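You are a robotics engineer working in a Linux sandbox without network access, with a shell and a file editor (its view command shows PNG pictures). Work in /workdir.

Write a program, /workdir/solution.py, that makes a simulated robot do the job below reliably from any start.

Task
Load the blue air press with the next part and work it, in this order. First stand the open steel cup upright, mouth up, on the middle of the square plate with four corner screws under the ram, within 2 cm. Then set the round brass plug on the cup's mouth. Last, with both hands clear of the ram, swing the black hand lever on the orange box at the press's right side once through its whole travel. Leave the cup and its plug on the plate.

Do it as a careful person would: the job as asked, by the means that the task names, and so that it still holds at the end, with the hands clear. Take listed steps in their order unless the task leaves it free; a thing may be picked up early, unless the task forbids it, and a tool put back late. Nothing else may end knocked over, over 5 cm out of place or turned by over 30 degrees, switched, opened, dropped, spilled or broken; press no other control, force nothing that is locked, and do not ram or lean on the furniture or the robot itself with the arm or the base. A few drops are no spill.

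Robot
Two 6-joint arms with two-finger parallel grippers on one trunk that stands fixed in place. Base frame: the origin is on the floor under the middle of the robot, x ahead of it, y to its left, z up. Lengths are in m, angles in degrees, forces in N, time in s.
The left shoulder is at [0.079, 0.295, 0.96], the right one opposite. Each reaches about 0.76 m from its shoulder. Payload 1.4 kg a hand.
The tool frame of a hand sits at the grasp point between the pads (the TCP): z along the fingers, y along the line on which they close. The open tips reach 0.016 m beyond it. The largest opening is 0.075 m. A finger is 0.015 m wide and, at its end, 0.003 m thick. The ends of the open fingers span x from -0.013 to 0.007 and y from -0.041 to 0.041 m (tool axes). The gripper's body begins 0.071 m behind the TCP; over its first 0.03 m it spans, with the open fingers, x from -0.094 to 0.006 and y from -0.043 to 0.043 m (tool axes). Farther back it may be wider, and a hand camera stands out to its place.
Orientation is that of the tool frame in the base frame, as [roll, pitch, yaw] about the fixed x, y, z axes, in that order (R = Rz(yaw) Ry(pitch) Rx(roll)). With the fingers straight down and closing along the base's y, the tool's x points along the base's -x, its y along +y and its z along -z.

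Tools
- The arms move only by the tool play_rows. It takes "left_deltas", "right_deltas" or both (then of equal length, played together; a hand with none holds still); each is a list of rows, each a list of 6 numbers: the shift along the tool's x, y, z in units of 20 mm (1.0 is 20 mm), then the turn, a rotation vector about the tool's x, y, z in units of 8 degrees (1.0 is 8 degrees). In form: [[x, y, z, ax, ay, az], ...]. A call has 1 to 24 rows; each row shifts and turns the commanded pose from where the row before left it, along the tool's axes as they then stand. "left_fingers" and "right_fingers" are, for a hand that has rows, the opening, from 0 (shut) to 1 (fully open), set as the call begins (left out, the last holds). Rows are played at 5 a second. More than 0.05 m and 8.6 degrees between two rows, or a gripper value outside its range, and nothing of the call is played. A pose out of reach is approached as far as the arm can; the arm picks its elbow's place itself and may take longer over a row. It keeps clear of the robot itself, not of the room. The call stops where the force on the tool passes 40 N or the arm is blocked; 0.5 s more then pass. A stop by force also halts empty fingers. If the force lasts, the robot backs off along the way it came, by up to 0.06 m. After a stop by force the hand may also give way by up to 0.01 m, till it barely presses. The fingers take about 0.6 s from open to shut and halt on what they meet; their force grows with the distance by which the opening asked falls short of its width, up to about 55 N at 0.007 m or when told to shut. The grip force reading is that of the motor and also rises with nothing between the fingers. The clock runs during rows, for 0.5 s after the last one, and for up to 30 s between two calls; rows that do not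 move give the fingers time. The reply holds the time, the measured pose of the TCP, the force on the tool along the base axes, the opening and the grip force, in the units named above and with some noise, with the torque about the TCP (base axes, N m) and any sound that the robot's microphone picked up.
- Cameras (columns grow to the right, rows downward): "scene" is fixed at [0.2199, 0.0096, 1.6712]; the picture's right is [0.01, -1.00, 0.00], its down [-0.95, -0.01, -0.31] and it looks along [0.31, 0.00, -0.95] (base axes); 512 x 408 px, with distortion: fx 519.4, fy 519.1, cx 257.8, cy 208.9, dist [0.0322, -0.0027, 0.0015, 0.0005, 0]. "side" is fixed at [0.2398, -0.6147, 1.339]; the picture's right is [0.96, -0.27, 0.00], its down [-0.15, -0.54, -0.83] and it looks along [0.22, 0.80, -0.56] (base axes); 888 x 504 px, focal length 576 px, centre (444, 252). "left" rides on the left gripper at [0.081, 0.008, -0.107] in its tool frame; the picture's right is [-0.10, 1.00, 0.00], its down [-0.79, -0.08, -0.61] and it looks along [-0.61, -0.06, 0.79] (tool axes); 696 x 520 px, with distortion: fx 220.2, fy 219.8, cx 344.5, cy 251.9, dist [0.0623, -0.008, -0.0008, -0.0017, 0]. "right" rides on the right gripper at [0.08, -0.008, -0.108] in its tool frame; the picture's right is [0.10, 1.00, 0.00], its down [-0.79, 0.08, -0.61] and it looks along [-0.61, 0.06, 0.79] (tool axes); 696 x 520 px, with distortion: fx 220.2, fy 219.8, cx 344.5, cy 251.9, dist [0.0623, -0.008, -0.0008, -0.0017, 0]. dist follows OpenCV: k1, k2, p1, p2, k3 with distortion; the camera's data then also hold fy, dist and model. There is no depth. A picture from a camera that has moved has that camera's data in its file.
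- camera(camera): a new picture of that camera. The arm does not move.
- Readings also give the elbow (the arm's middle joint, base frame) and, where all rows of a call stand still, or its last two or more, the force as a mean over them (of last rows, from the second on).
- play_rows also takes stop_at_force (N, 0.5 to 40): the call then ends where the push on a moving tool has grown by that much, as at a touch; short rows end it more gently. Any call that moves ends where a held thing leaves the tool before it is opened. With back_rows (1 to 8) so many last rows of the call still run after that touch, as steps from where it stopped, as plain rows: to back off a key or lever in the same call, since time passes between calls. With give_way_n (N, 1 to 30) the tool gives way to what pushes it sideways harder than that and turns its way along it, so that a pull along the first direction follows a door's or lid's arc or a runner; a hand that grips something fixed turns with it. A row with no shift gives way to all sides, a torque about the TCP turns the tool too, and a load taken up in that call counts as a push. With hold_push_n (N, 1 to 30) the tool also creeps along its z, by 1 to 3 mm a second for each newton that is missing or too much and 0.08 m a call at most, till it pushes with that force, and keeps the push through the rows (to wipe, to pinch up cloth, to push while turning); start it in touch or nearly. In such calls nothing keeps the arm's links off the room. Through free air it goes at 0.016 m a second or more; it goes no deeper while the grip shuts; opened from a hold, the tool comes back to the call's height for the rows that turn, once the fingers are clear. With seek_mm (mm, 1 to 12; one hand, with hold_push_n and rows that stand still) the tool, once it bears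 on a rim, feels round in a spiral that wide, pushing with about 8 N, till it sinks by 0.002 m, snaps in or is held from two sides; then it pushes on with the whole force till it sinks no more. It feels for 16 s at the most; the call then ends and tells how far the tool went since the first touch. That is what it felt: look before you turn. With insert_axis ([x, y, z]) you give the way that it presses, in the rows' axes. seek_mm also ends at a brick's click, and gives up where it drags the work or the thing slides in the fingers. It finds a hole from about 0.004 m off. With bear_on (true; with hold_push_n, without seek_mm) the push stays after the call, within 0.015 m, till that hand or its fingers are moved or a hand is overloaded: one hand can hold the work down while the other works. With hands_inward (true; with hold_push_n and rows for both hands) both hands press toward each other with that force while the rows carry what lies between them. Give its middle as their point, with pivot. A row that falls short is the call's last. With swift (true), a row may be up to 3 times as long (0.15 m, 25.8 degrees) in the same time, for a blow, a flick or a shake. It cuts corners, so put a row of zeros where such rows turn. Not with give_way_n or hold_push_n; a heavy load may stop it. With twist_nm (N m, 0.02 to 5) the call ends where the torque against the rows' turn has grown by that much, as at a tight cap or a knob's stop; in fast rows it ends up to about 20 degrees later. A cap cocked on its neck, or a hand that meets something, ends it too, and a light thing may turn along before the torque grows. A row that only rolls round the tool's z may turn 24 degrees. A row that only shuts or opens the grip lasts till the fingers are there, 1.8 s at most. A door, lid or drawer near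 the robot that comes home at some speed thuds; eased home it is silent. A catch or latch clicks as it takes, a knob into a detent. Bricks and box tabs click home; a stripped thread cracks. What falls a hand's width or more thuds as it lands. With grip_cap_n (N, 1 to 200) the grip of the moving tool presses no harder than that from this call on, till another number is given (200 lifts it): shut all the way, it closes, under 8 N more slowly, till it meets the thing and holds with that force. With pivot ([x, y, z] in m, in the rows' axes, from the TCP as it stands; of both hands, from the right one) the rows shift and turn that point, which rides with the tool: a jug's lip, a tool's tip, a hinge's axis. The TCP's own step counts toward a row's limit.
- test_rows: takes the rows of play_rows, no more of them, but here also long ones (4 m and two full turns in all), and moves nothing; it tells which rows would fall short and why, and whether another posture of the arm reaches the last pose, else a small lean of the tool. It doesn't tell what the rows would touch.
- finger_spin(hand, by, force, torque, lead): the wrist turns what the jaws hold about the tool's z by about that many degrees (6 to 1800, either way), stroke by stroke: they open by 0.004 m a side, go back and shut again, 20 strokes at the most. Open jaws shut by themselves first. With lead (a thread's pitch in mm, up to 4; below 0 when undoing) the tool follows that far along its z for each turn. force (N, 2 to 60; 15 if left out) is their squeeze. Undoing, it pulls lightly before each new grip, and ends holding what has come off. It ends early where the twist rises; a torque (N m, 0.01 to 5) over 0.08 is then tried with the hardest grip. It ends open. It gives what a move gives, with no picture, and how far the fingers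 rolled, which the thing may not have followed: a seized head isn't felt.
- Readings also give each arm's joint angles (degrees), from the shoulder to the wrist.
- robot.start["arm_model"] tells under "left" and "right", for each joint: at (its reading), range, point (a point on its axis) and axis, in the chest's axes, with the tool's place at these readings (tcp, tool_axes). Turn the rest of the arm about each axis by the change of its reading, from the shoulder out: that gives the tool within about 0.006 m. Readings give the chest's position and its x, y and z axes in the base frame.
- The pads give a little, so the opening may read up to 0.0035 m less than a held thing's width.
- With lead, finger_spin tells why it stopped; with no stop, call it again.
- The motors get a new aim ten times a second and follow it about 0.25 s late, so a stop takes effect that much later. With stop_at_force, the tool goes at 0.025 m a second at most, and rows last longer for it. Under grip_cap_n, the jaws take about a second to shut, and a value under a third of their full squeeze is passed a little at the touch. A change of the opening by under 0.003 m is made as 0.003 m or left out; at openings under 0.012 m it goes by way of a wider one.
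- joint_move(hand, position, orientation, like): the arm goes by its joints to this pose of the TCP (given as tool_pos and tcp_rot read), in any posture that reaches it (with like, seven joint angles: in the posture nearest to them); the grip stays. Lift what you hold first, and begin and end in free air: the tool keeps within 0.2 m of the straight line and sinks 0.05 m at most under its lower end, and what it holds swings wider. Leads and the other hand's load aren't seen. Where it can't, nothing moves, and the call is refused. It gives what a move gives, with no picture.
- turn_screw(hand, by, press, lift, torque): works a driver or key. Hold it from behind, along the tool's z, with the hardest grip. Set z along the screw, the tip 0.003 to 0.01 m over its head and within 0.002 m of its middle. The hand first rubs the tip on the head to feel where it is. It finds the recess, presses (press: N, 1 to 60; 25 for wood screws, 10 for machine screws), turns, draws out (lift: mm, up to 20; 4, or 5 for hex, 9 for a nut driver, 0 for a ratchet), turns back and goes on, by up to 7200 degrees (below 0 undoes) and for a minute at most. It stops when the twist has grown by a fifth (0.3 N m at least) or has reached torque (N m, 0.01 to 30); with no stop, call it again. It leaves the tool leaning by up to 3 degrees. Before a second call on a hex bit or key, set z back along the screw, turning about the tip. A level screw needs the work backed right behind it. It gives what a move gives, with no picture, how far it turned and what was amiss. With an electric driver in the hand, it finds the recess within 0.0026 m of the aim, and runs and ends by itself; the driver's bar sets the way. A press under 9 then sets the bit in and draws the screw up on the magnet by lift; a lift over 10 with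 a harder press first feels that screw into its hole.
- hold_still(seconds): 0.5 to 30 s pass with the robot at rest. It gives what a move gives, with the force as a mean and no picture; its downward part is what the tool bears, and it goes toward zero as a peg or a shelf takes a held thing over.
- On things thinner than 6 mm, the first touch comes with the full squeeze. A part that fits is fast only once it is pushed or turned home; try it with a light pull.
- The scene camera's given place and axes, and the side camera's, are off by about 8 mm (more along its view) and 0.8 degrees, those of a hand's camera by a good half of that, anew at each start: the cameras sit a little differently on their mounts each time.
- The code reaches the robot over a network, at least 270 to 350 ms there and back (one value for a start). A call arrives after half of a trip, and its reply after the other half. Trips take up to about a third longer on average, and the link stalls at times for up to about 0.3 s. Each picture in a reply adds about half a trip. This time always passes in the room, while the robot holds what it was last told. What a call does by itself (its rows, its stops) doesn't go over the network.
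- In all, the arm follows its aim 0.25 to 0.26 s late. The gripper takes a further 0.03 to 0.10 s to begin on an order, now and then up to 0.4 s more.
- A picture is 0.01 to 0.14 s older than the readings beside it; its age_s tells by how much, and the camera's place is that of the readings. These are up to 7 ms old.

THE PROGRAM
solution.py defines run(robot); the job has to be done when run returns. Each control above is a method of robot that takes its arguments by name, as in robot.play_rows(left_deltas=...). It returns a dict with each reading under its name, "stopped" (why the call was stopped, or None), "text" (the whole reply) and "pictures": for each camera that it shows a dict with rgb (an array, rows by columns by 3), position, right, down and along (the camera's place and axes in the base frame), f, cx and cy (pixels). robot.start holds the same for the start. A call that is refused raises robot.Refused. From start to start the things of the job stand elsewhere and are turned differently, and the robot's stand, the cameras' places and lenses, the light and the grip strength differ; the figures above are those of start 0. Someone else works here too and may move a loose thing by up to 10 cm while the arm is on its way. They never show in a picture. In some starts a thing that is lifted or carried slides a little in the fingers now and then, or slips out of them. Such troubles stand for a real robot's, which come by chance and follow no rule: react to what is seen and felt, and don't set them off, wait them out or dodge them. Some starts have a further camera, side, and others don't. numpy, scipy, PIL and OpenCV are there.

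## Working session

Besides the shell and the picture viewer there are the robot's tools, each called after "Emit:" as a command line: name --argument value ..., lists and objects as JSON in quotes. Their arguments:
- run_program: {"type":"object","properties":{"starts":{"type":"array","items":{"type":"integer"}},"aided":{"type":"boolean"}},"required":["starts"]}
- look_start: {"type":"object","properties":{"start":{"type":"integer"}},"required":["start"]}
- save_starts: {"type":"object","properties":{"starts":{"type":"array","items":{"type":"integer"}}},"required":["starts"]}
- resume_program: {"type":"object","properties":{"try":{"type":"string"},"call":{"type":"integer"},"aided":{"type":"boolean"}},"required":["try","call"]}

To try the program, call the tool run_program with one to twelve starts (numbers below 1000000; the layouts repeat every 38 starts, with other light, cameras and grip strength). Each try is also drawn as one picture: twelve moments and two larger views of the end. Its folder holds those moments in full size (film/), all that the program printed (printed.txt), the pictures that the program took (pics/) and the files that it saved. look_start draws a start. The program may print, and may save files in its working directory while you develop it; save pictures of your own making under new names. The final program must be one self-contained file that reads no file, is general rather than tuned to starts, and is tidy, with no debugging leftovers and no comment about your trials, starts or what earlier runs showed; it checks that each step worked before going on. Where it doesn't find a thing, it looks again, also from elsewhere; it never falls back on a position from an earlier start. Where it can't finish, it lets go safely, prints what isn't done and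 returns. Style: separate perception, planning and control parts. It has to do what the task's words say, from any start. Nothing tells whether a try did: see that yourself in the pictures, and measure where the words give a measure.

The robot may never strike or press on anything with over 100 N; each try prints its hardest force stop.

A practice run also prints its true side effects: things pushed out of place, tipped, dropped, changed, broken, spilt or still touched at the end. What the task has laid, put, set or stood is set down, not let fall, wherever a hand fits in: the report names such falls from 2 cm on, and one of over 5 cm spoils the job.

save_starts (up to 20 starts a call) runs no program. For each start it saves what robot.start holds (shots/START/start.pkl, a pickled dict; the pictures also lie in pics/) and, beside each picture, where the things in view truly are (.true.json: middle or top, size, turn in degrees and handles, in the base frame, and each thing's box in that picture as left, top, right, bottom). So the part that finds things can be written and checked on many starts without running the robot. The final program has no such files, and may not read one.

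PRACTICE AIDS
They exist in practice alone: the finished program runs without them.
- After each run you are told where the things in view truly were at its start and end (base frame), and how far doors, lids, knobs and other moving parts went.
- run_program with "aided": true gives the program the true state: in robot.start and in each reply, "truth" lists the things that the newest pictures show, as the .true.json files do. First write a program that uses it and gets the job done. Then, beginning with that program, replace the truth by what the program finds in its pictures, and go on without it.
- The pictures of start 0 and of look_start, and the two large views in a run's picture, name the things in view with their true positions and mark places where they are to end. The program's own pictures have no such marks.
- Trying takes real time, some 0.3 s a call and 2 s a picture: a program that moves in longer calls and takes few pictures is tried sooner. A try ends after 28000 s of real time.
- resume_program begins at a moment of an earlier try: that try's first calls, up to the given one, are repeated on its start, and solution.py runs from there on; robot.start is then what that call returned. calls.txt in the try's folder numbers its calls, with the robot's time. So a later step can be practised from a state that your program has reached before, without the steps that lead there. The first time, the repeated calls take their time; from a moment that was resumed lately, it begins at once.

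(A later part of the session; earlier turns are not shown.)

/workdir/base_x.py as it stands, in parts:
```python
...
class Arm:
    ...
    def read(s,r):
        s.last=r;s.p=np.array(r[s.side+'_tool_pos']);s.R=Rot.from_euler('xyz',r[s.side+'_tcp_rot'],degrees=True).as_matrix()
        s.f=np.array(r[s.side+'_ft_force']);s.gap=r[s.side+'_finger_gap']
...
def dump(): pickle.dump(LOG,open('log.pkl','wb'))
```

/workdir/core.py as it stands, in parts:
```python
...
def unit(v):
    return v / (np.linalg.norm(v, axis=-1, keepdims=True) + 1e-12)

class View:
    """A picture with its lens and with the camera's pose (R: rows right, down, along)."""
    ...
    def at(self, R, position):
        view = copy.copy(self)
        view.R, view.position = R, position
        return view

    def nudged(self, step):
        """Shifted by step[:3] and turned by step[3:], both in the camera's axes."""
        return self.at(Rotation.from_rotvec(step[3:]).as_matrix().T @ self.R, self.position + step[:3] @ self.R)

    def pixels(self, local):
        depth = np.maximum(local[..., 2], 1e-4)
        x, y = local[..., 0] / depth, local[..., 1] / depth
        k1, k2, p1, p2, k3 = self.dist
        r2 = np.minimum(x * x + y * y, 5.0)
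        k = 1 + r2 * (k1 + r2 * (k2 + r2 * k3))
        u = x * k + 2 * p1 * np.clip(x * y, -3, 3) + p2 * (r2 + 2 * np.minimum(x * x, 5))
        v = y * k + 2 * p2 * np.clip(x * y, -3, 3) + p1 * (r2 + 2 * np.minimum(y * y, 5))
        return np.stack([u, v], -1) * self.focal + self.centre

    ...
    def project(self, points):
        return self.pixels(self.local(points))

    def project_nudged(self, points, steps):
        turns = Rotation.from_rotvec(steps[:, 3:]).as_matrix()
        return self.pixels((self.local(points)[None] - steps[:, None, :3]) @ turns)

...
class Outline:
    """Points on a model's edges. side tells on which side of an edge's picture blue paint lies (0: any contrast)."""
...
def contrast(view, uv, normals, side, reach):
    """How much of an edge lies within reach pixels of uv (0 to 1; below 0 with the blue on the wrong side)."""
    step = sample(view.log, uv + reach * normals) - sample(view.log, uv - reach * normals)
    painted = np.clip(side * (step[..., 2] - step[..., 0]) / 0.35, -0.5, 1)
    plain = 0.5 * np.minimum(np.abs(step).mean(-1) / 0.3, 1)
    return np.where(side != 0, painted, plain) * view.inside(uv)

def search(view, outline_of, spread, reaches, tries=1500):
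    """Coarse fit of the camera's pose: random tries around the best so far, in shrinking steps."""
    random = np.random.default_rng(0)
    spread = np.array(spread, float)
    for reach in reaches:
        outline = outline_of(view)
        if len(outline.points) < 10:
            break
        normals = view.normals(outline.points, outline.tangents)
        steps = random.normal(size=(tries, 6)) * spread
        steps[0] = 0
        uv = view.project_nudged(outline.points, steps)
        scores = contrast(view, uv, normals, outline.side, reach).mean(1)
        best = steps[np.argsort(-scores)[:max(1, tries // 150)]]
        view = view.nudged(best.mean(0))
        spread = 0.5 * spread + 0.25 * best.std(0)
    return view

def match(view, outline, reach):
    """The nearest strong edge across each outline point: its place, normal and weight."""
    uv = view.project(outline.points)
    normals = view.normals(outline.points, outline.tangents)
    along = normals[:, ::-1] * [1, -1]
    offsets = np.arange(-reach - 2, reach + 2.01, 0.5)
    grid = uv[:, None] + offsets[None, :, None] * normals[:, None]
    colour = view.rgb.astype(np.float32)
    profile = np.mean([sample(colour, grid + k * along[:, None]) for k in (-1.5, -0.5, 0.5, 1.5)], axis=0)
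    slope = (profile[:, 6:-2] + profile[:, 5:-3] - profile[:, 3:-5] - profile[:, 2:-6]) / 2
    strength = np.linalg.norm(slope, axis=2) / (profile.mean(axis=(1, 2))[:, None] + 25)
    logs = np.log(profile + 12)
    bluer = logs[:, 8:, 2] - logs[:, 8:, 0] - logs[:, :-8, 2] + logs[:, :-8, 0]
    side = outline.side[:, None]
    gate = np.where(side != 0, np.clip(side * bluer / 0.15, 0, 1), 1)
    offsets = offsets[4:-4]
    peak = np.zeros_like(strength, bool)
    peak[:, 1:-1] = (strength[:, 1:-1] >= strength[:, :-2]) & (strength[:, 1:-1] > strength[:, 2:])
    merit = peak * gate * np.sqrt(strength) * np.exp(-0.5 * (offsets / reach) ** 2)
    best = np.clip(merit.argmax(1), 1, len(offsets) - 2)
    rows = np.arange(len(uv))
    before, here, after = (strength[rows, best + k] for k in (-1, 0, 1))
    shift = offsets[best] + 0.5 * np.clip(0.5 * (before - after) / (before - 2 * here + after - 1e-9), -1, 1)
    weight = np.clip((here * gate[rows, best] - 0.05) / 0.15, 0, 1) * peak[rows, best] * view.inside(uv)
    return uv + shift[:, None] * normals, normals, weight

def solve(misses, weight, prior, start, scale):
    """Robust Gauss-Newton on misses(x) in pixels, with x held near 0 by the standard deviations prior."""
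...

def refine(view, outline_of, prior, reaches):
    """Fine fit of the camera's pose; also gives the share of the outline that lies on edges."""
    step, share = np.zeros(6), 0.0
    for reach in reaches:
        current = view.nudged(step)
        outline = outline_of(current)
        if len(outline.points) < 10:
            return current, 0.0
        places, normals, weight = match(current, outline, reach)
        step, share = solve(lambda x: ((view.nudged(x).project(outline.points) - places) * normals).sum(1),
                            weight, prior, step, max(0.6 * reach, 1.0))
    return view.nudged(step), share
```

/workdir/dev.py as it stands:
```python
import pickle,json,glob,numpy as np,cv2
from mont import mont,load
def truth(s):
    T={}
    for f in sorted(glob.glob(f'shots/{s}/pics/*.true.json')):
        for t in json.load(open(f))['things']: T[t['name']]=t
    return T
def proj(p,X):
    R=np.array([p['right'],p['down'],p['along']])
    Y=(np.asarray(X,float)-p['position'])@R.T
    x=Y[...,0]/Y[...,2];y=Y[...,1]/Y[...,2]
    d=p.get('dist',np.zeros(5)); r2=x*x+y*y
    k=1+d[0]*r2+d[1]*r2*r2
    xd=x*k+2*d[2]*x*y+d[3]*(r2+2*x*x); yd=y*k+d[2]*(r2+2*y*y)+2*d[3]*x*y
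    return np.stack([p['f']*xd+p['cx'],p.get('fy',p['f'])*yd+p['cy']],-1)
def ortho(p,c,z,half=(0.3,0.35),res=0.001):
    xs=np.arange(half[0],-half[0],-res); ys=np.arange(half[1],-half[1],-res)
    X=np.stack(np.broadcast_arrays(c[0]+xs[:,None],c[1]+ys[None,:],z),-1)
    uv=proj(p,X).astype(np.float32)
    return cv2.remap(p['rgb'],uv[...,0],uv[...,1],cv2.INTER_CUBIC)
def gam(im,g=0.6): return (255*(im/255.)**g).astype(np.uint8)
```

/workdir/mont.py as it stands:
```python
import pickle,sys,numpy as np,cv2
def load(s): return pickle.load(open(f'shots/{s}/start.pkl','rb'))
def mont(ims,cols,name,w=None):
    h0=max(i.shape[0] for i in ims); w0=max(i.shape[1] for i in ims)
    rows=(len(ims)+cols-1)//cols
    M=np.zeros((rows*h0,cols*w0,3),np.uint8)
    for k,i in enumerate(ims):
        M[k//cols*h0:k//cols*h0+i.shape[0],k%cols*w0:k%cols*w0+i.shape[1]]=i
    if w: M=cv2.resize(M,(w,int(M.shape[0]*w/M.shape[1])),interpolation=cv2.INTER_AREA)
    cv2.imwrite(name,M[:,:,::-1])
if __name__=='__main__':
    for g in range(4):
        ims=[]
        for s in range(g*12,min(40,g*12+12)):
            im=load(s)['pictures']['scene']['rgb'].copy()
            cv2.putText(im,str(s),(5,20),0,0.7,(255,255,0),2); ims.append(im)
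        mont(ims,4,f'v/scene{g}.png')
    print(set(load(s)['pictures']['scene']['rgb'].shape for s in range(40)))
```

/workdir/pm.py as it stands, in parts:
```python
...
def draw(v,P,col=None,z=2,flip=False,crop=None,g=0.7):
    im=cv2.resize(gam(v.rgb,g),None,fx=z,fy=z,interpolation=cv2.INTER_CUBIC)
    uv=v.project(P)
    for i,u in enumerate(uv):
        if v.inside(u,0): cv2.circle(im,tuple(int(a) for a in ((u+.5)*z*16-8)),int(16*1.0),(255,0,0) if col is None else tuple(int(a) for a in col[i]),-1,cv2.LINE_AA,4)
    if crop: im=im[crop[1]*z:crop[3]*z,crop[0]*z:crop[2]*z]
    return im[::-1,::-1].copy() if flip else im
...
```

View /workdir/v/a.png

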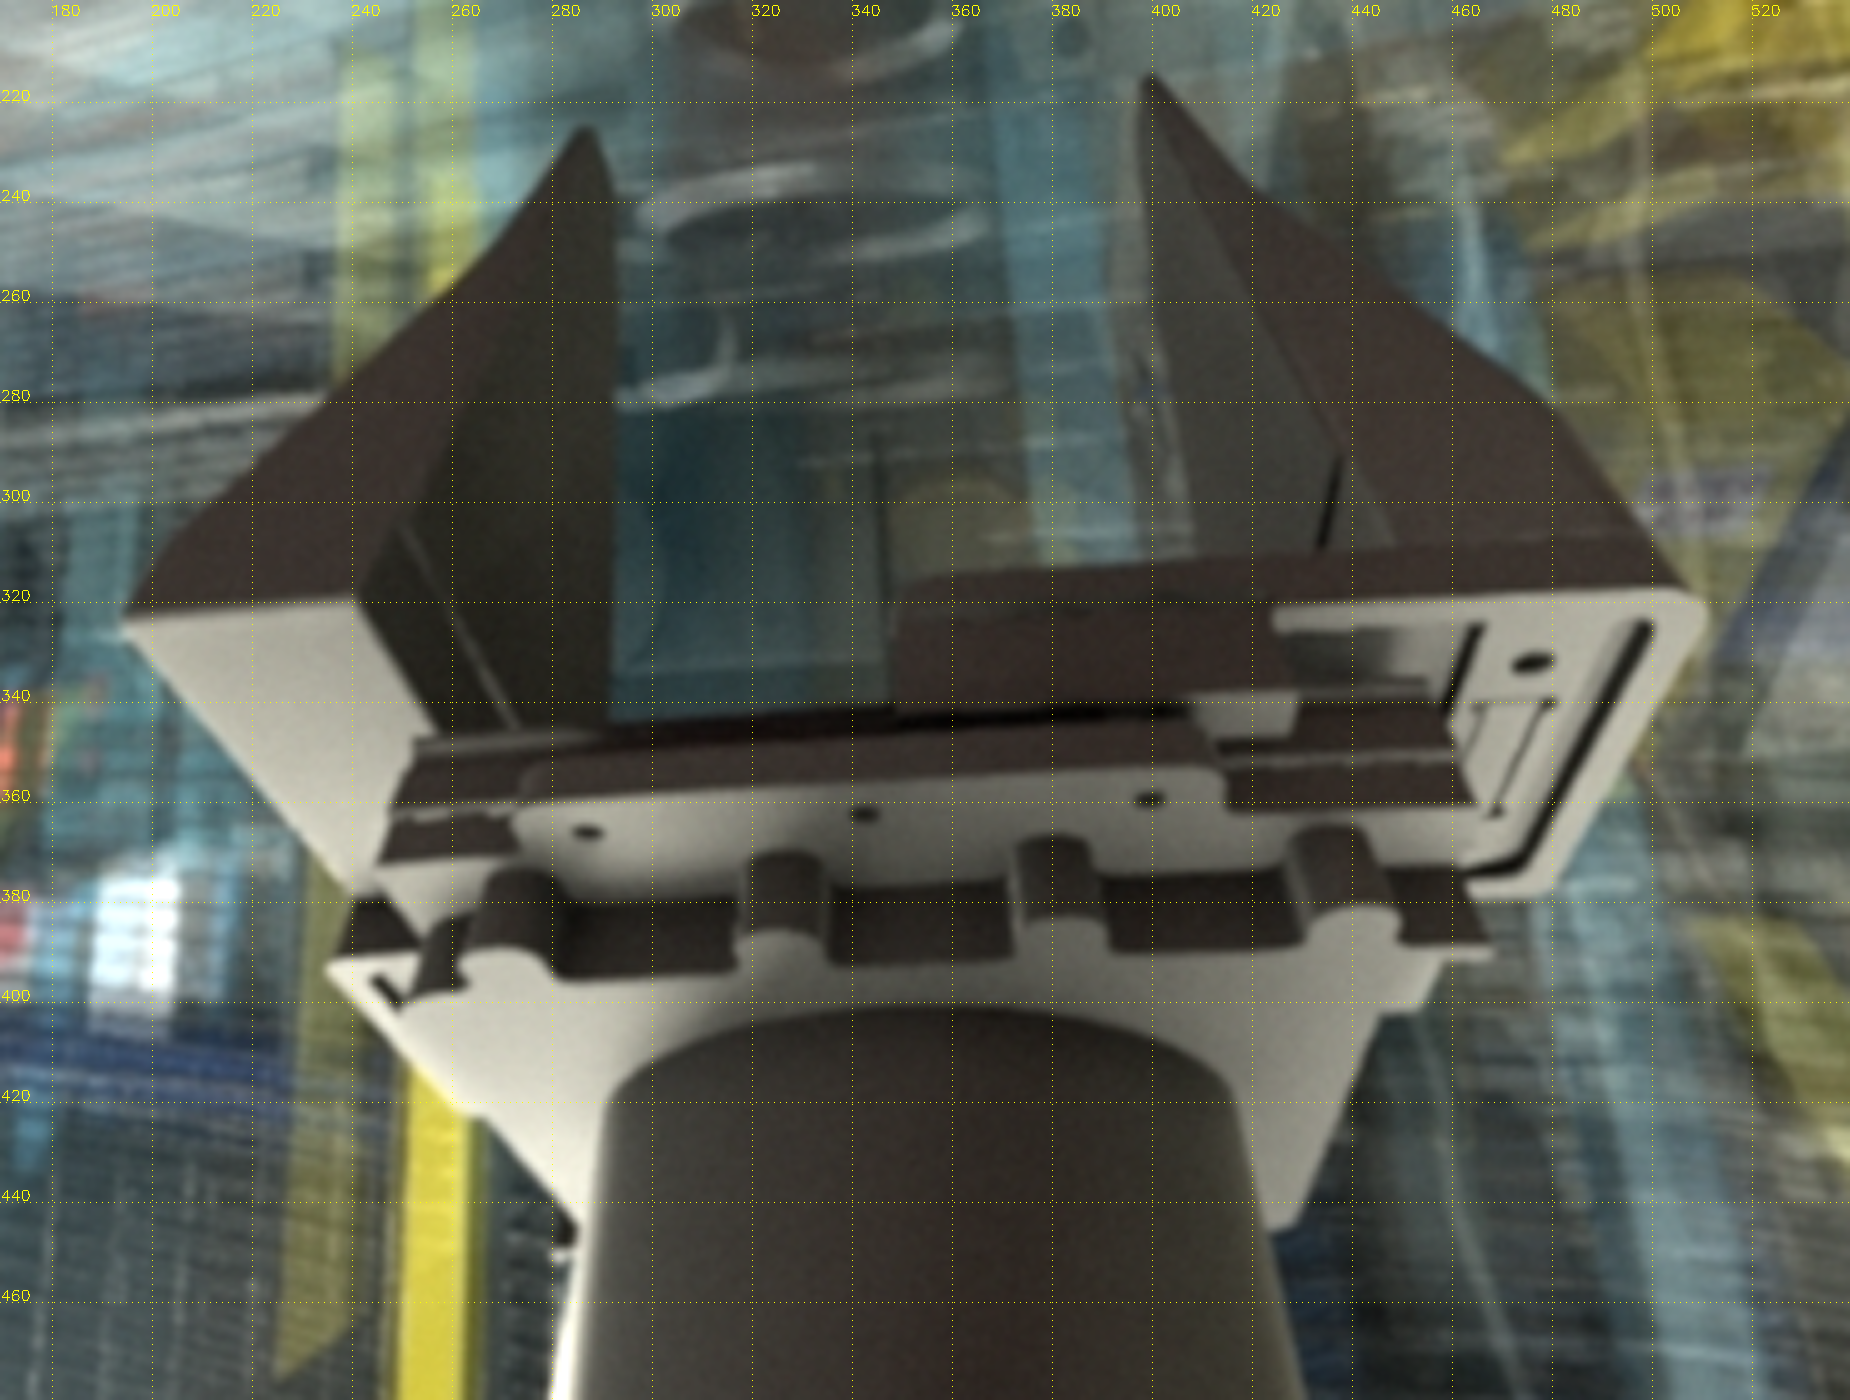

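```bash
cd /workdir; python3 - <<'E'
import re
s=open('core.py').read()
a=s.index('def search(');b=s.index('def match(')
s=s[:a]+'''def search(view, outline_of, spread, reaches, tries=800):
    """Coarse fit of the camera's pose: rounds of random tries, each drawn around the best of the round before."""
    random = np.random.default_rng(0)
    spread = np.array(spread, float)
    mean, scatter = np.zeros(6), np.eye(6)
    for reach in reaches:
        current = view.nudged(mean * spread)
        outline = outline_of(current)
        if len(outline.points) < 10:
            break
        normals = current.normals(outline.points, outline.tangents)
        steps = random.multivariate_normal(mean, scatter, tries)
        uv = view.project_nudged(outline.points, steps * spread)
        scores = contrast(view, uv, normals, outline.side, reach).mean(1) - 0.002 * (steps ** 2).sum(1)
        best = steps[np.argsort(-scores)[:tries // 25]]
        mean, scatter = best[:len(best) // 3].mean(0), 0.3 * scatter + np.cov(best.T)
    return view.nudged(mean * spread)

'''+s[b:]
s=s.replace('''def refine(view, outline_of, prior, reaches):
    """Fine fit of the camera's pose; also gives the share of the outline that lies on edges."""
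    step, share = np.zeros(6), 0.0''','''def refine(view, guess, outline_of, prior, reaches):
    """Fine fit of the camera's pose from guess, held near view by prior; also gives the share of edges found."""
    step, share = view.step_to(guess), 0.0''')
s=s.replace('''    def pixels(self''','''    def step_to(self, other):
        return np.r_[self.R @ (other.position - self.position), Rotation.from_matrix(self.R @ other.R.T).as_rotvec()]

    def pixels(self''')
open('core.py','w').write(s)
E
cat > gba.py <<'E'
from pm import *
import json,os
np.set_printoptions(precision=4,suppress=True,linewidth=200)
def tview(st,c,pic=None):
    v=View(pic or st['pictures'][c]);R=Rotation.from_euler('xyz',st[c+'_tcp_rot'],degrees=True).as_matrix();t=np.array(st[c+'_tool_pos'])
    return v.at(v.R@R,R.T@(v.position-t))
def ray(v,uv):
    K=np.array([[v.focal[0],0,v.centre[0]],[0,v.focal[1],v.centre[1]],[0,0,1]])
    x=cv2.undistortPoints(np.array([[uv]],float),K,v.dist)[0,0];return np.r_[x,1]@v.R
v0=tview(load(0),'left')
tips=np.array([[.007,-.039,.016],[.007,.039,.016]]);tuv=np.array([[286.5,225],[399.5,214.5]])
x,_=solve(lambda x:(v0.nudged(x).project(tips)-tuv).ravel(),np.ones(4),[.01,.01,.02,.001,.001,.001],np.zeros(6),50);print(x)
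v0=v0.nudged(x)
def on(uv,ax,val):
    r=ray(v0,uv);return v0.position+r*(val-v0.position[ax])/r[ax]
X=lambda u,v,x=0.007:on((u,v),0,x)
zA=X(241,319)[2];zB=X(426,320.5)[2];zL=X(340,356.5,.009)[2];zC=X(350,391.5,.003)[2];print(zA,zB,zL,zC)
Z=lambda u,v,z:on((u,v),2,z)
Y=lambda u,v,y:on((u,v),1,y)
lines=[
 [X(284,226),X(266,251),X(232,280),X(194,323.7),X(241,319),Z(257,346,zA)],
 [X(195,327),Z(238,376,zA)],
 [Y(289,227,-.0375),Y(292.3,243,-.0375)],
 [X(401.5,215),X(421,239),X(480,280),X(506,315)],
 [X(426,320.5),X(504,317)],
 [Z(510.5,325,zB),Z(482,375,zB)],
 [Y(397.3,218,.0375),Y(397.7,243,.0375)],
 [Z(277,360.5,zL),Z(408,352.7,zL)],
 [Z(283,395.5,zC),Z(315,394,zC)],[Z(336,392.3,zC),Z(371,390.8,zC)],[Z(393,389.5,zC),Z(428,388.5,zC)],
 [X(246,372,.004),X(270,370.5,.004)],[X(416,362,.004),X(463,360.5,.004)],
 [Z(236,394.5,zC),Z(260,420,zC)],[Z(445,403,zC),Z(429,443,zC)],
 [Z(u,v,zC) for u,v in[(293,417),(305,409.5),(328,403),(355,400.7),(385,404),(405,410.5),(415,418)]],
]
nv=[len(l) for l in lines];V0=np.concatenate(lines)
print((V0*1000).round(1))
seg=[(o+i,o+i+1) for o,n in zip(np.cumsum([0]+nv),nv) for i in range(n-1)]
W=[];SG=[]
for a,b in seg:
    n=max(2,int(np.linalg.norm(v0.project(V0[a])-v0.project(V0[b]))/5))
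    for t in (np.arange(n)+.5)/n:
        w=np.zeros(len(V0));w[a]=1-t;w[b]=t;W.append(w);SG.append((a,b))
W=np.array(W);SG=np.array(SG)
def gout(V,c):
    m=np.array([1,1 if c=='left' else -1,1]);return Outline(W@V*m,unit(V[SG[:,1]]-V[SG[:,0]])*m)
views=[(s,c,tview(load(s),c)) for s in range(40) for c in('left','right')]
V=V0.copy();sg=np.array([.004,.004,.012,.006,.006,.006])
for it in range(6):
    if it in(0,3):
        cur=[search(v,lambda w:gout(V,c),sg,[8,6,4,3,2,1.5]) for s,c,v in views]
    H=np.eye(V.size)/.004**2;g=(V-V0).ravel()/.004**2;sh=[]
    for k in (0,9):
        for a in range(3):H[k*3+a,k*3+a]+=1/.0003**2;g[k*3+a]+=(V-V0)[k,a]/.0003**2
    for i,(s,c,vv) in enumerate(views):
        o=gout(V,c);v,share=refine(vv,cur[i],lambda w:o,sg,[4,3,2]);cur[i]=v;sh.append(share)
        if share<0.3: continue
        pl,n,w=match(v,o,3 if it<3 else 2);f=lambda vv,P:((vv.project(P)-pl)*n).sum(1)
        r=f(v,o.points);w=w/(1+(r/1.2)**2)**2*0.3
        Jc=np.stack([(f(v.nudged(1e-5*e),o.points)-r)/1e-5 for e in np.eye(6)],1)
        m=np.array([1,1 if c=='left' else -1,1])
        Jx=np.stack([(f(v,o.points+1e-5*e*m)-r)/1e-5 for e in np.eye(3)],1)
        Jp=(W[:,:,None]*Jx[:,None,:]).reshape(len(W),-1)
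        A=Jc.T@(Jc*w[:,None])+np.diag(1/sg**2);bc=Jc.T@(w*r)+vv.step_to(v)/sg**2;C=Jp.T@(Jc*w[:,None])
        H+=Jp.T@(Jp*w[:,None])-C@np.linalg.solve(A,C.T);g+=Jp.T@(w*r)-C@np.linalg.solve(A,bc)
    V=V-np.linalg.solve(H,g).reshape(-1,3)
    E=np.array([vv.step_to(v) for (s,c,vv),v in zip(views,cur)])*[1000,1000,1000,57.3,57.3,57.3]
    print(it,np.percentile(sh,[0,5,50,100]),E[0::2].mean(0),E[1::2].mean(0),E.std(0))
print(np.abs(E).max(0));print((V*1000).round(1))
json.dump([ (V[o:o+n]*1000).round(1).tolist() for o,n in zip(np.cumsum([0]+nv),nv)],open('grip.json','w'))
order=list(np.argsort(sh)[:4])+[0,1]
mont([draw(cur[i],gout(V,views[i][1]).points,z=2,crop=(110,190,560,500),g=.6) for i in order],2,'v/a.png')
E
python3 gba.py | tail -52
```

```text
 [-14.4  21.5 -88.1]
 [-22.1  25.7 -88.1]]
0 [0.2104 0.3939 0.5523 0.793 ] [ 1.2074 -0.5853  0.5444 -0.0606 -0.1489 -0.343 ] [-0.8134 -1.2795 -0.174  -0.0614  0.1486  0.4668] [3.286  2.8338 5.9049 0.3485 0.2448 0.4965]
1 [0.3167 0.4563 0.6782 0.898 ] [ 0.2719  0.0506  1.047  -0.069  -0.0002 -0.0237] [-0.0159 -0.4972  0.3221  0.0442  0.0286  0.0844] [2.9337 2.8262 5.7575 0.3389 0.2021 0.2897]
2 [0.3474 0.4612 0.6907 0.9412] [ 0.0872  0.1972  1.0708 -0.0581  0.0031  0.0201] [ 0.1789 -0.4328  0.2924  0.0308  0.0134  0.0519] [2.9341 2.7989 5.7954 0.2952 0.219  0.2746]
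3 [0.1309 0.567  0.6943 0.9481] [ 0.0272 -0.0658  0.9442 -0.0459 -0.0123  0.0044] [ 0.2624 -1.0452 -0.1885 -0.0355  0.0102  0.0823] [2.885  2.85   5.3696 0.261  0.2317 0.2742]
4 [0.1808 0.6014 0.7248 0.9437] [-0.1062  0.1049  1.0219 -0.03    0.0306  0.0189] [ 0.3407 -0.8672 -0.1401 -0.0018 -0.0121  0.0655] [2.8744 2.8317 5.3358 0.2356 0.2372 0.2774]
5 [0.2928 0.6512 0.7589 0.9241] [-0.12    0.0727  0.9416 -0.0288  0.0289  0.0276] [ 0.3813 -0.9381 -0.2348 -0.0172 -0.0381  0.0691] [2.8269 2.8565 5.3207 0.2306 0.2412 0.2831]
[ 7.14    8.0761 15.889   0.6119  0.5679  0.8744]
[[  7.  -40.3  14.3]
 [  8.6 -43.8 -14.4]
 [  7.7 -59.2 -48.3]
 [  9.2 -61.4 -62.5]
 [  9.8 -41.2 -62.8]
 [-14.2 -41.3 -62.7]
 [  7.  -60.3 -62.8]
 [-42.5 -61.2 -62.3]
 [  5.5 -37.4  14.5]
 [ -6.4 -37.4  12.4]
 [  7.5  38.2  15.4]
 [  9.   42.7 -15. ]
 [  7.9  58.5 -50. ]
 [  7.2  59.2 -65.8]
 [  9.8  32.9 -69.5]
 [  9.7  60.5 -69.5]
 [  1.9  60.2 -69.1]
 [-39.2  61.2 -68.4]
 [  5.   36.   15.5]
 [-11.3  36.2   8.8]
 [  9.7 -21.  -80.6]
 [  9.5  22.9 -80.5]
 [ -3.7 -12.9 -86.2]
 [  2.1  -7.9 -87.7]
 [  2.7  -1.3 -88.1]
 [  4.7   9.6 -88.6]
 [ -3.6  17.7 -86.2]
 [ -3.3  28.3 -86.2]
 [  2.8 -33.  -80.6]
 [  3.  -24.6 -80.5]
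 [  2.6  25.8 -80.4]
 [  2.4  41.1 -80.4]
 [  5.5 -33.1 -88.4]
 [-18.1 -33.4 -88.1]
 [ -8.1  32.1 -88.7]
 [-54.3  32.8 -87.8]
 [-17.8 -18.5 -85.9]
 [-14.9 -15.9 -86.2]
 [ -6.6  -6.8 -87.3]
 [ -5.6   3.8 -87.4]
 [ -9.3  14.4 -87.4]
 [-16.7  22.2 -87.7]
 [-22.6  24.3 -88.1]]
```

View /workdir/v/a.png

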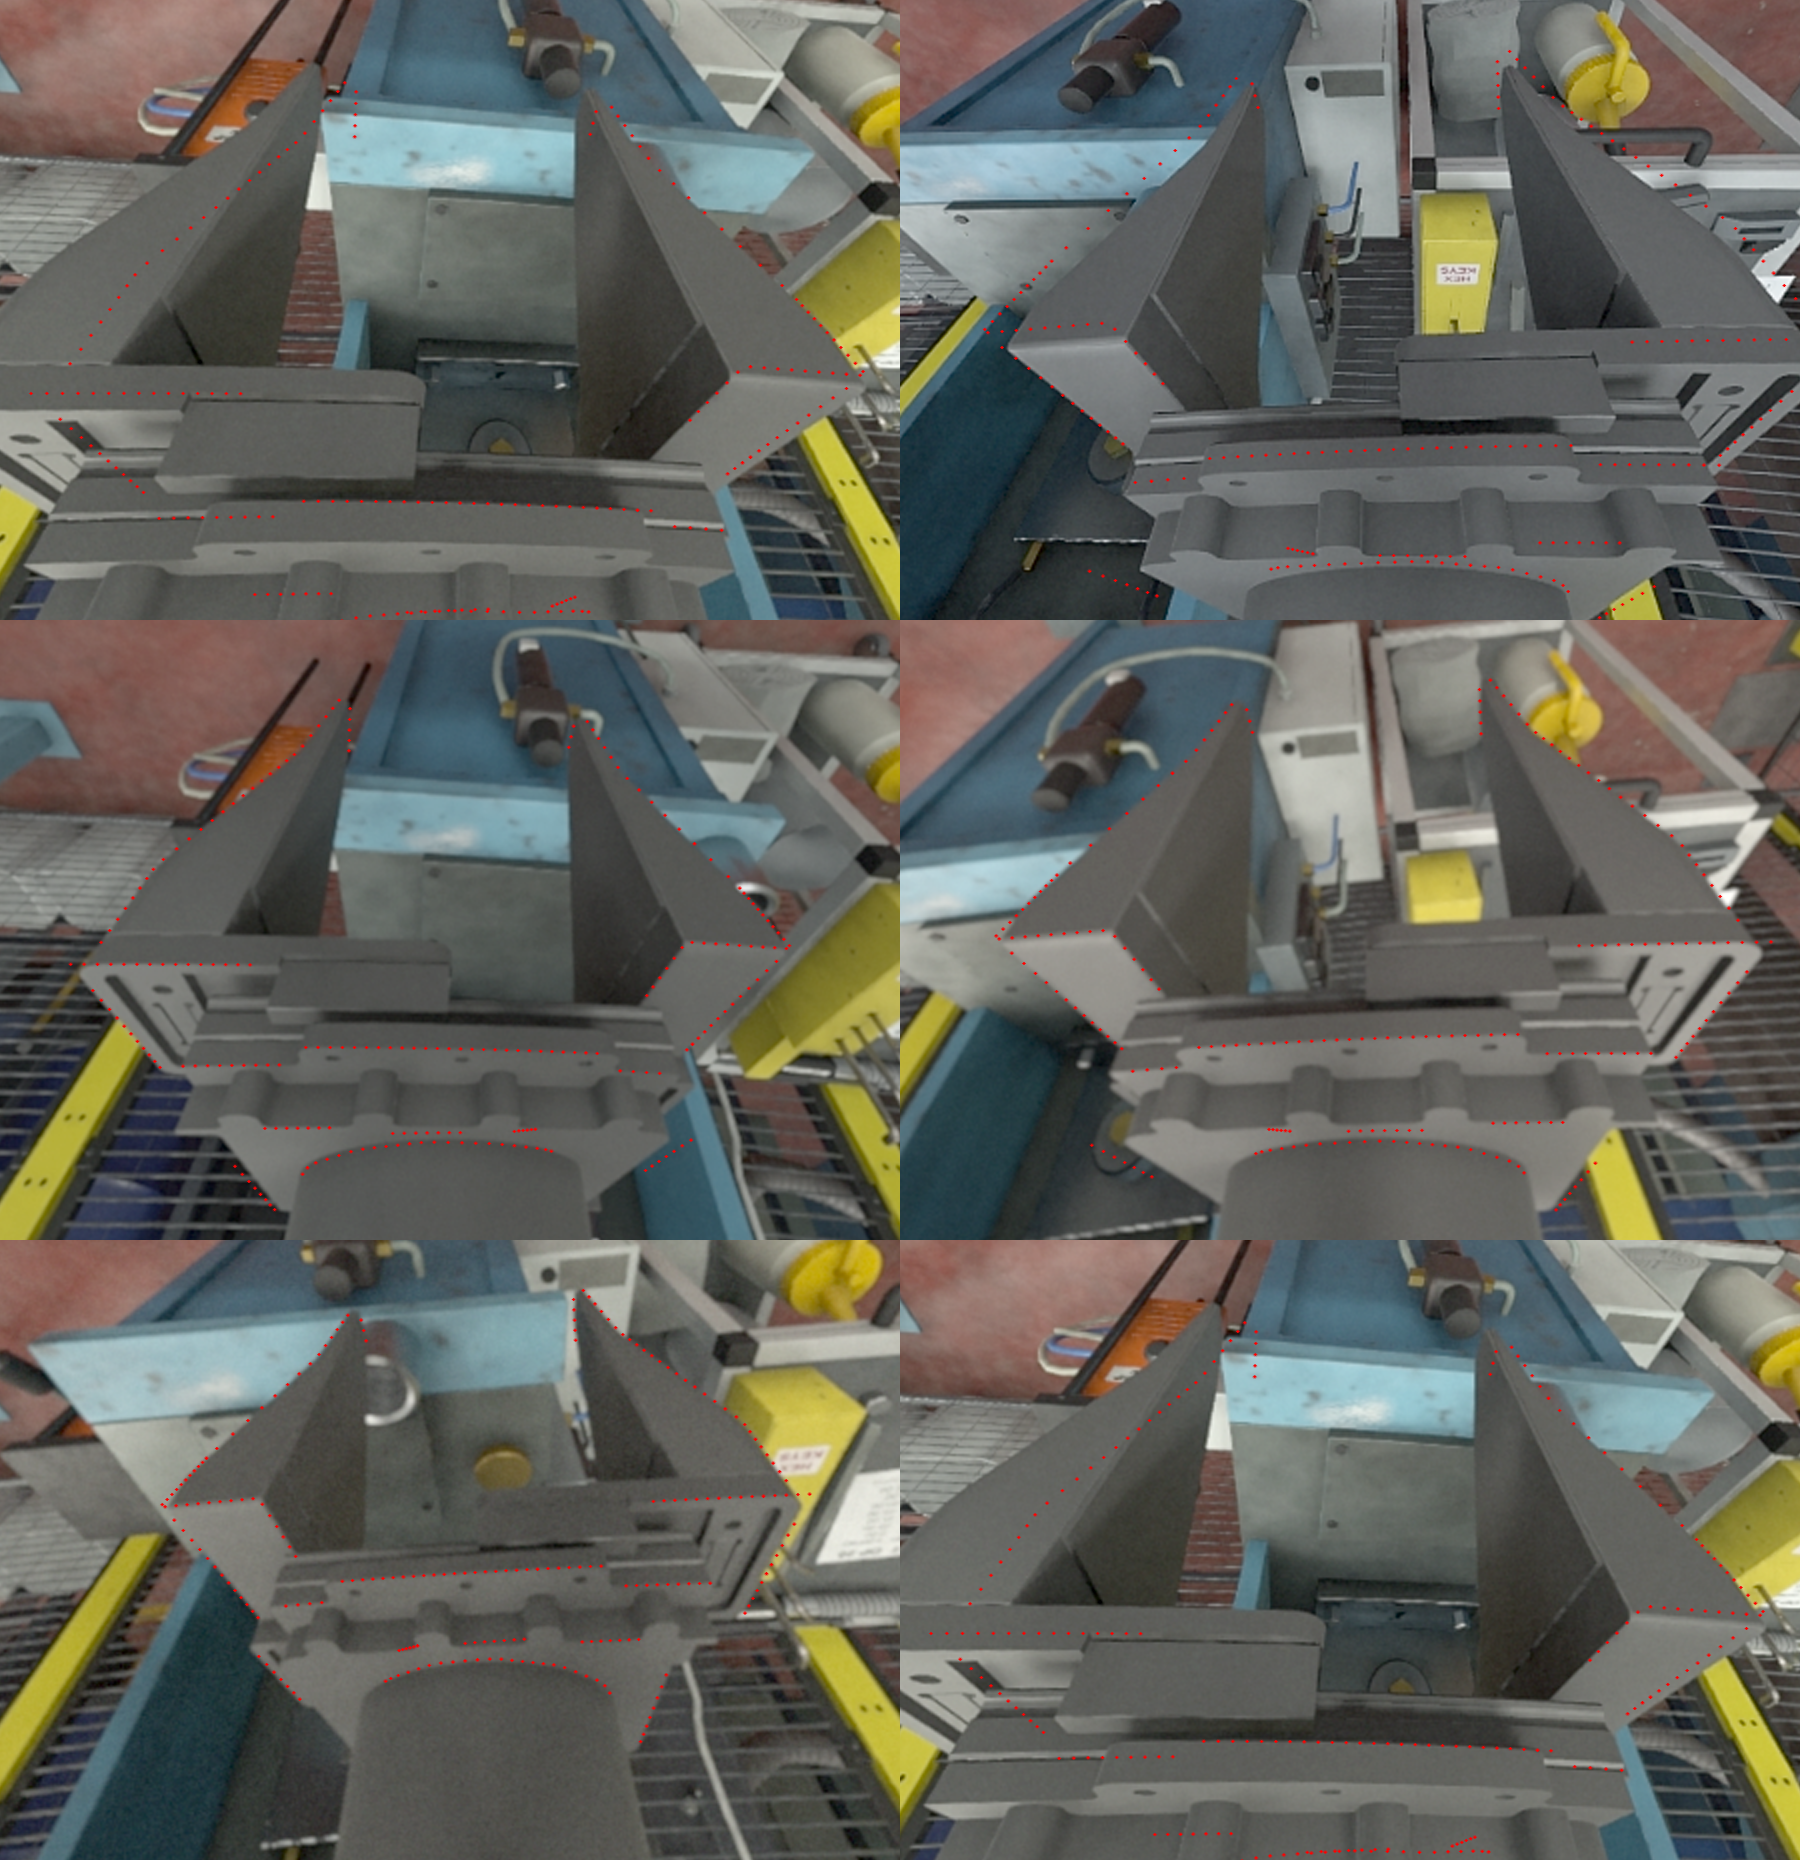

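```bash
cd /workdir; python3 -c "
from dev import *
L=pickle.load(open('runs/003_start0/log.pkl','rb'))
ims=[r['pictures'][c]['rgb'] for t,c,r in L if c=='right']+[load(0)['pictures']['right']['rgb']]
m=np.mean(ims,0)
c=np.clip(m[200:520,50:560]*2.0,0,255).astype(np.uint8)
z=3.5
c=cv2.resize(c,None,fx=z,fy=z,interpolation=cv2.INTER_CUBIC)
for x in range(60,560,20):
    c[::6,int((x-50+.5)*z)]=(255,255,0);cv2.putText(c,str(x),(int((x-50)*z),15),0,0.5,(255,255,0),1)
for y in range(220,520,20):
    c[int((y-200+.5)*z),::6]=(255,255,0);cv2.putText(c,str(y),(0,int((y-200)*z)),0,0.5,(255,255,0),1)
cv2.imwrite('v/a.png',c[:,:,::-1])
"
```

```text
(no output)
```

View /workdir/v/a.png

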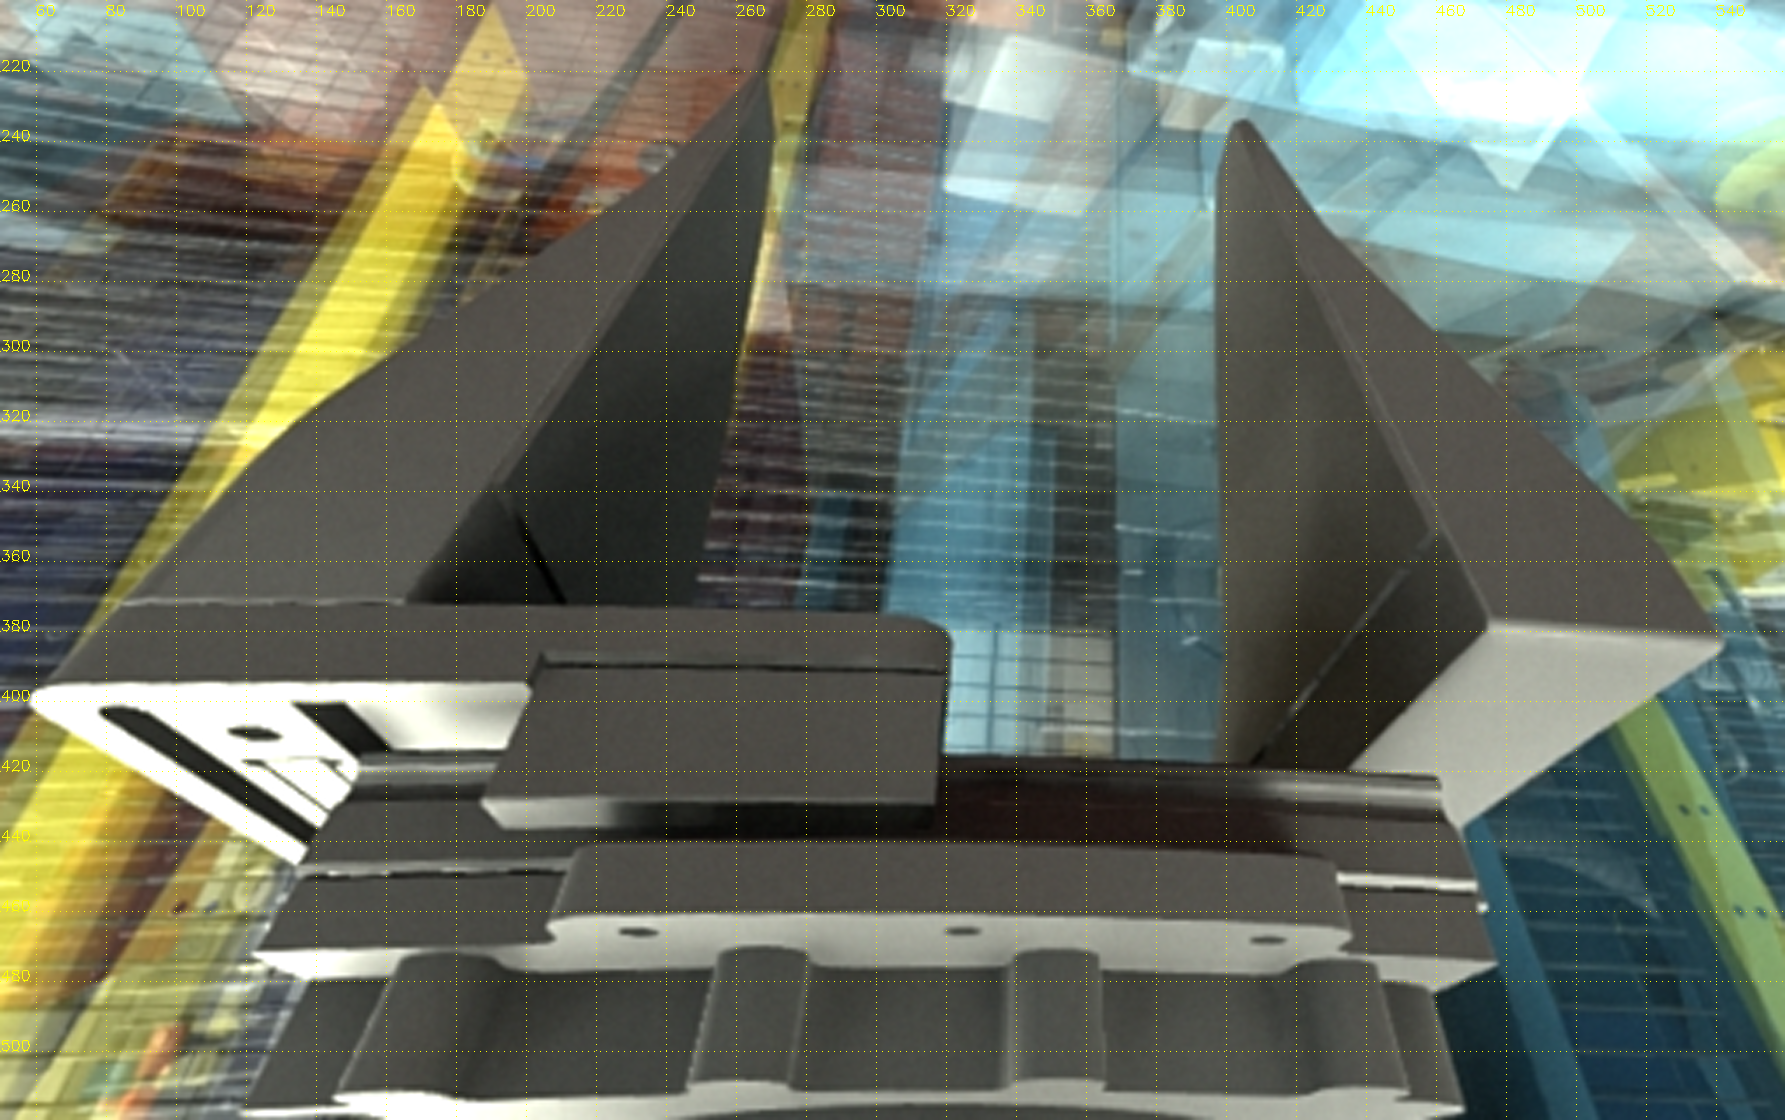

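```bash
cd /workdir; cat > g2.py <<'E'
from pm import *
from scipy.optimize import least_squares
np.set_printoptions(precision=4,suppress=True,linewidth=200)
exec(open('gba.py').read().split("v0=tview")[0])
C=np.array([[286.5,224.7,404.5,233.5],[399.5,214.3,268,221],[241,319,475,377],[194,324.5,542,383],[424.5,320.8,201,395],[510,320,58.5,398],[476,332,122.5,409],
[287,366,412,468],[342.5,362.5,325,465.5],[399.5,359.5,232,466],[245,372.5,477,475],[464,360.5,122,472],[468,388.5,118,517],[234.5,393,468,517],[326,386,351,509],[381,383,263,509],[355,400.7,305,515.5],[249,304,459,353],[437.5,291,191,338]])
a=tview(load(0),'left');b=tview(load(0),'right');m=np.array([1,-1,1])
X0=np.array([a.position+ray(a,c[:2])*0.09 for c in C])
def f(x):
    X=x[12:].reshape(-1,3)
    return np.r_[(a.nudged(x[:6]).project(X)-C[:,:2]).ravel()/.5,(b.nudged(x[6:12]).project(X*m)-C[:,2:]).ravel()/.5,x[:12]/np.tile([.003,.003,.02,.004,.004,.005],2),
      (X[0]-[.0065,-.0385,.0155])/.0003,(X[1]-[.0065,.0385,.0155])/.0003,(X[7]-X[9])[[0,2]]/.0002,(X[10]-X[11])[[0,2]]/.0002,(X[17]-X[18])[[0,2]]/.0003,(X[17]+X[18])[1]/.0003,(X[7]+X[9])[1]/.0005]
r=least_squares(f,np.r_[np.zeros(8),.02,0,0,0,X0.ravel()],x_scale=.001);print(r.x[:12],r.cost);print((r.x[12:].reshape(-1,3)*1000).round(1))
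E
python3 g2.py
```

```text
[ 0.0002  0.0074 -0.0078  0.0086  0.0033  0.0007  0.0033 -0.0046  0.0179 -0.0093  0.0052 -0.0083] 364.26046495248556
[[  6.5 -38.6  15.5]
 [  6.5  38.4  15.6]
 [  6.9 -42.1 -61. ]
 [  6.7 -61.7 -61.2]
 [  8.2  30.6 -68.6]
 [  7.5  59.8 -69. ]
 [  0.8  50.1 -69.1]
 [  3.6 -19.7 -79.8]
 [  3.1  -0.1 -79.7]
 [  3.6  19.7 -79.8]
 [  2.6 -34.8 -80.2]
 [  2.7  40.8 -80.3]
 [ -5.3  41.1 -85.5]
 [ -3.3 -34.6 -85.5]
 [ -0.1  -6.1 -85.4]
 [ -0.2  12.1 -85.4]
 [-12.5   3.2 -85.6]
 [  8.  -40.1 -54.6]
 [  8.2  40.2 -54.6]]
```

```bash
cd /workdir; sed -i 's|,(X\[17\]+X\[18\])\[1\]/.0003,(X\[7\]+X\[9\])\[1\]/.0005\]|]|' g2.py; echo "print(r.fun[:38].round(1));print(r.fun[38:76].round(1));print(r.fun[76:].round(1))" >> g2.py; python3 g2.py
```

```text
[ 0.0005  0.0072 -0.0076  0.0082  0.0028  0.0002  0.0029 -0.0045  0.0178 -0.0091  0.0058 -0.0077] 363.4859082013273
[[  6.5 -38.5  15.5]
 [  6.6  38.5  15.5]
 [  7.9 -41.1 -61.6]
 [  7.7 -60.4 -61.8]
 [  9.2  30.5 -69. ]
 [  8.5  59.3 -69.4]
 [  1.9  49.7 -69.5]
 [  4.6 -19.  -80.1]
 [  4.2   0.3 -80. ]
 [  4.6  19.7 -80.1]
 [  3.6 -34.  -80.5]
 [  3.7  40.6 -80.5]
 [ -4.1  40.9 -85.6]
 [ -2.2 -33.7 -85.7]
 [  1.   -5.6 -85.6]
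 [  0.9  12.3 -85.6]
 [-11.3   3.6 -85.8]
 [  9.1 -39.  -55.4]
 [  9.2  40.  -55.3]]
[ 0.8  0.1 -0.3  1.3 -3.  -1.4 -4.4 -3.4 -0.6  0.5  0.4 -0.6  0.1 -0.1 -2.8 -0.9 -1.5  0.3 -0.   0.5 -4.2 -2.4  1.5 -0.2 -0.5  0.4 18.8  5.4 -2.9  0.2 -3.5  1.2  0.1 -0.   0.2 -0.6  1.1 -0.4]
[ 0.8 -0.2 -0.2 -0.9 -2.2  1.  -3.2  2.4 -0.4 -0.3  0.3  0.4  0.1  0.1 -1.8  0.5 -0.9 -0.2 -0.  -0.3 -2.8  1.3  0.9  0.3 -0.3 -0.2 12.4 -3.3 -1.8 -0.2 -2.1 -0.8  0.1  0.   0.2  0.2  0.7  0.6]
[ 0.2  2.4 -0.4  2.1  0.7  0.   1.  -1.5  0.9 -2.3  1.4 -1.5 -0.1  0.1 -0.   0.2  0.   0.1 -0.2  0.2 -0.4 -0.1 -0.4 -0.3]
```

```bash
cd /workdir; sed -i 's|\[234.5,393,468,517\]|[326,386,351,509]|; s|x_scale=.001)|x_scale=.001,loss="soft_l1")|' g2.py; python3 g2.py
```

```text
[ 0.      0.006  -0.0072 -0.0007  0.0053  0.0058  0.0031 -0.0034  0.0175  0.0008  0.0039 -0.0024] 16.471601622316353
[[  6.4 -38.5  15.5]
 [  6.6  38.5  15.5]
 [ 11.1 -38.8 -63.6]
 [ 10.1 -57.9 -63.4]
 [ 11.7  29.3 -70.3]
 [ 10.   57.8 -70.2]
 [  3.6  48.4 -70.3]
 [  7.4 -18.  -80.9]
 [  7.3   0.4 -80.9]
 [  7.4  18.9 -80.9]
 [  5.8 -32.7 -81.2]
 [  5.8  39.3 -81.1]
 [ -2.5  39.9 -86. ]
 [  3.8  -5.3 -86.2]
 [  3.8  -5.3 -86.2]
 [  3.8  11.8 -86.1]
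 [ -9.2   3.6 -86.1]
 [ 11.9 -37.  -57.4]
 [ 12.   38.3 -57.3]]
[ 0.3  0.1  0.1  0.1 -0.  -0.  -1.  -0.7 -1.2  0.9  0.1 -0.1 -0.   0.   0.4 -0.1  0.1 -0.   0.1  0.1 -0.1 -0.3  0.9 -0.4 -0.3  0.2 -0.3  0.  -0.3  0.  -3.   0.4  2.9 -0.2  3.   1.   0.2 -0.7]
[ 0.3 -0.3  0.1  0.2 -0.   0.  -0.6  0.5 -0.6 -0.5  0.   0.1 -0.  -0.   0.2  0.1  0.1  0.   0.  -0.1 -0.   0.1  0.4  0.3 -0.2 -0.1 -0.2 -0.  -0.2 -0.  -0.7 -0.2  0.8  0.1  1.  -1.1  0.1  0.7]
[ 0.   2.  -0.4 -0.2  1.3  1.2  1.  -1.1  0.9  0.2  1.  -0.5 -0.2  0.  -0.1  0.2  0.   0.1 -0.   0.2 -0.1 -0.2 -0.2 -0.6]
```

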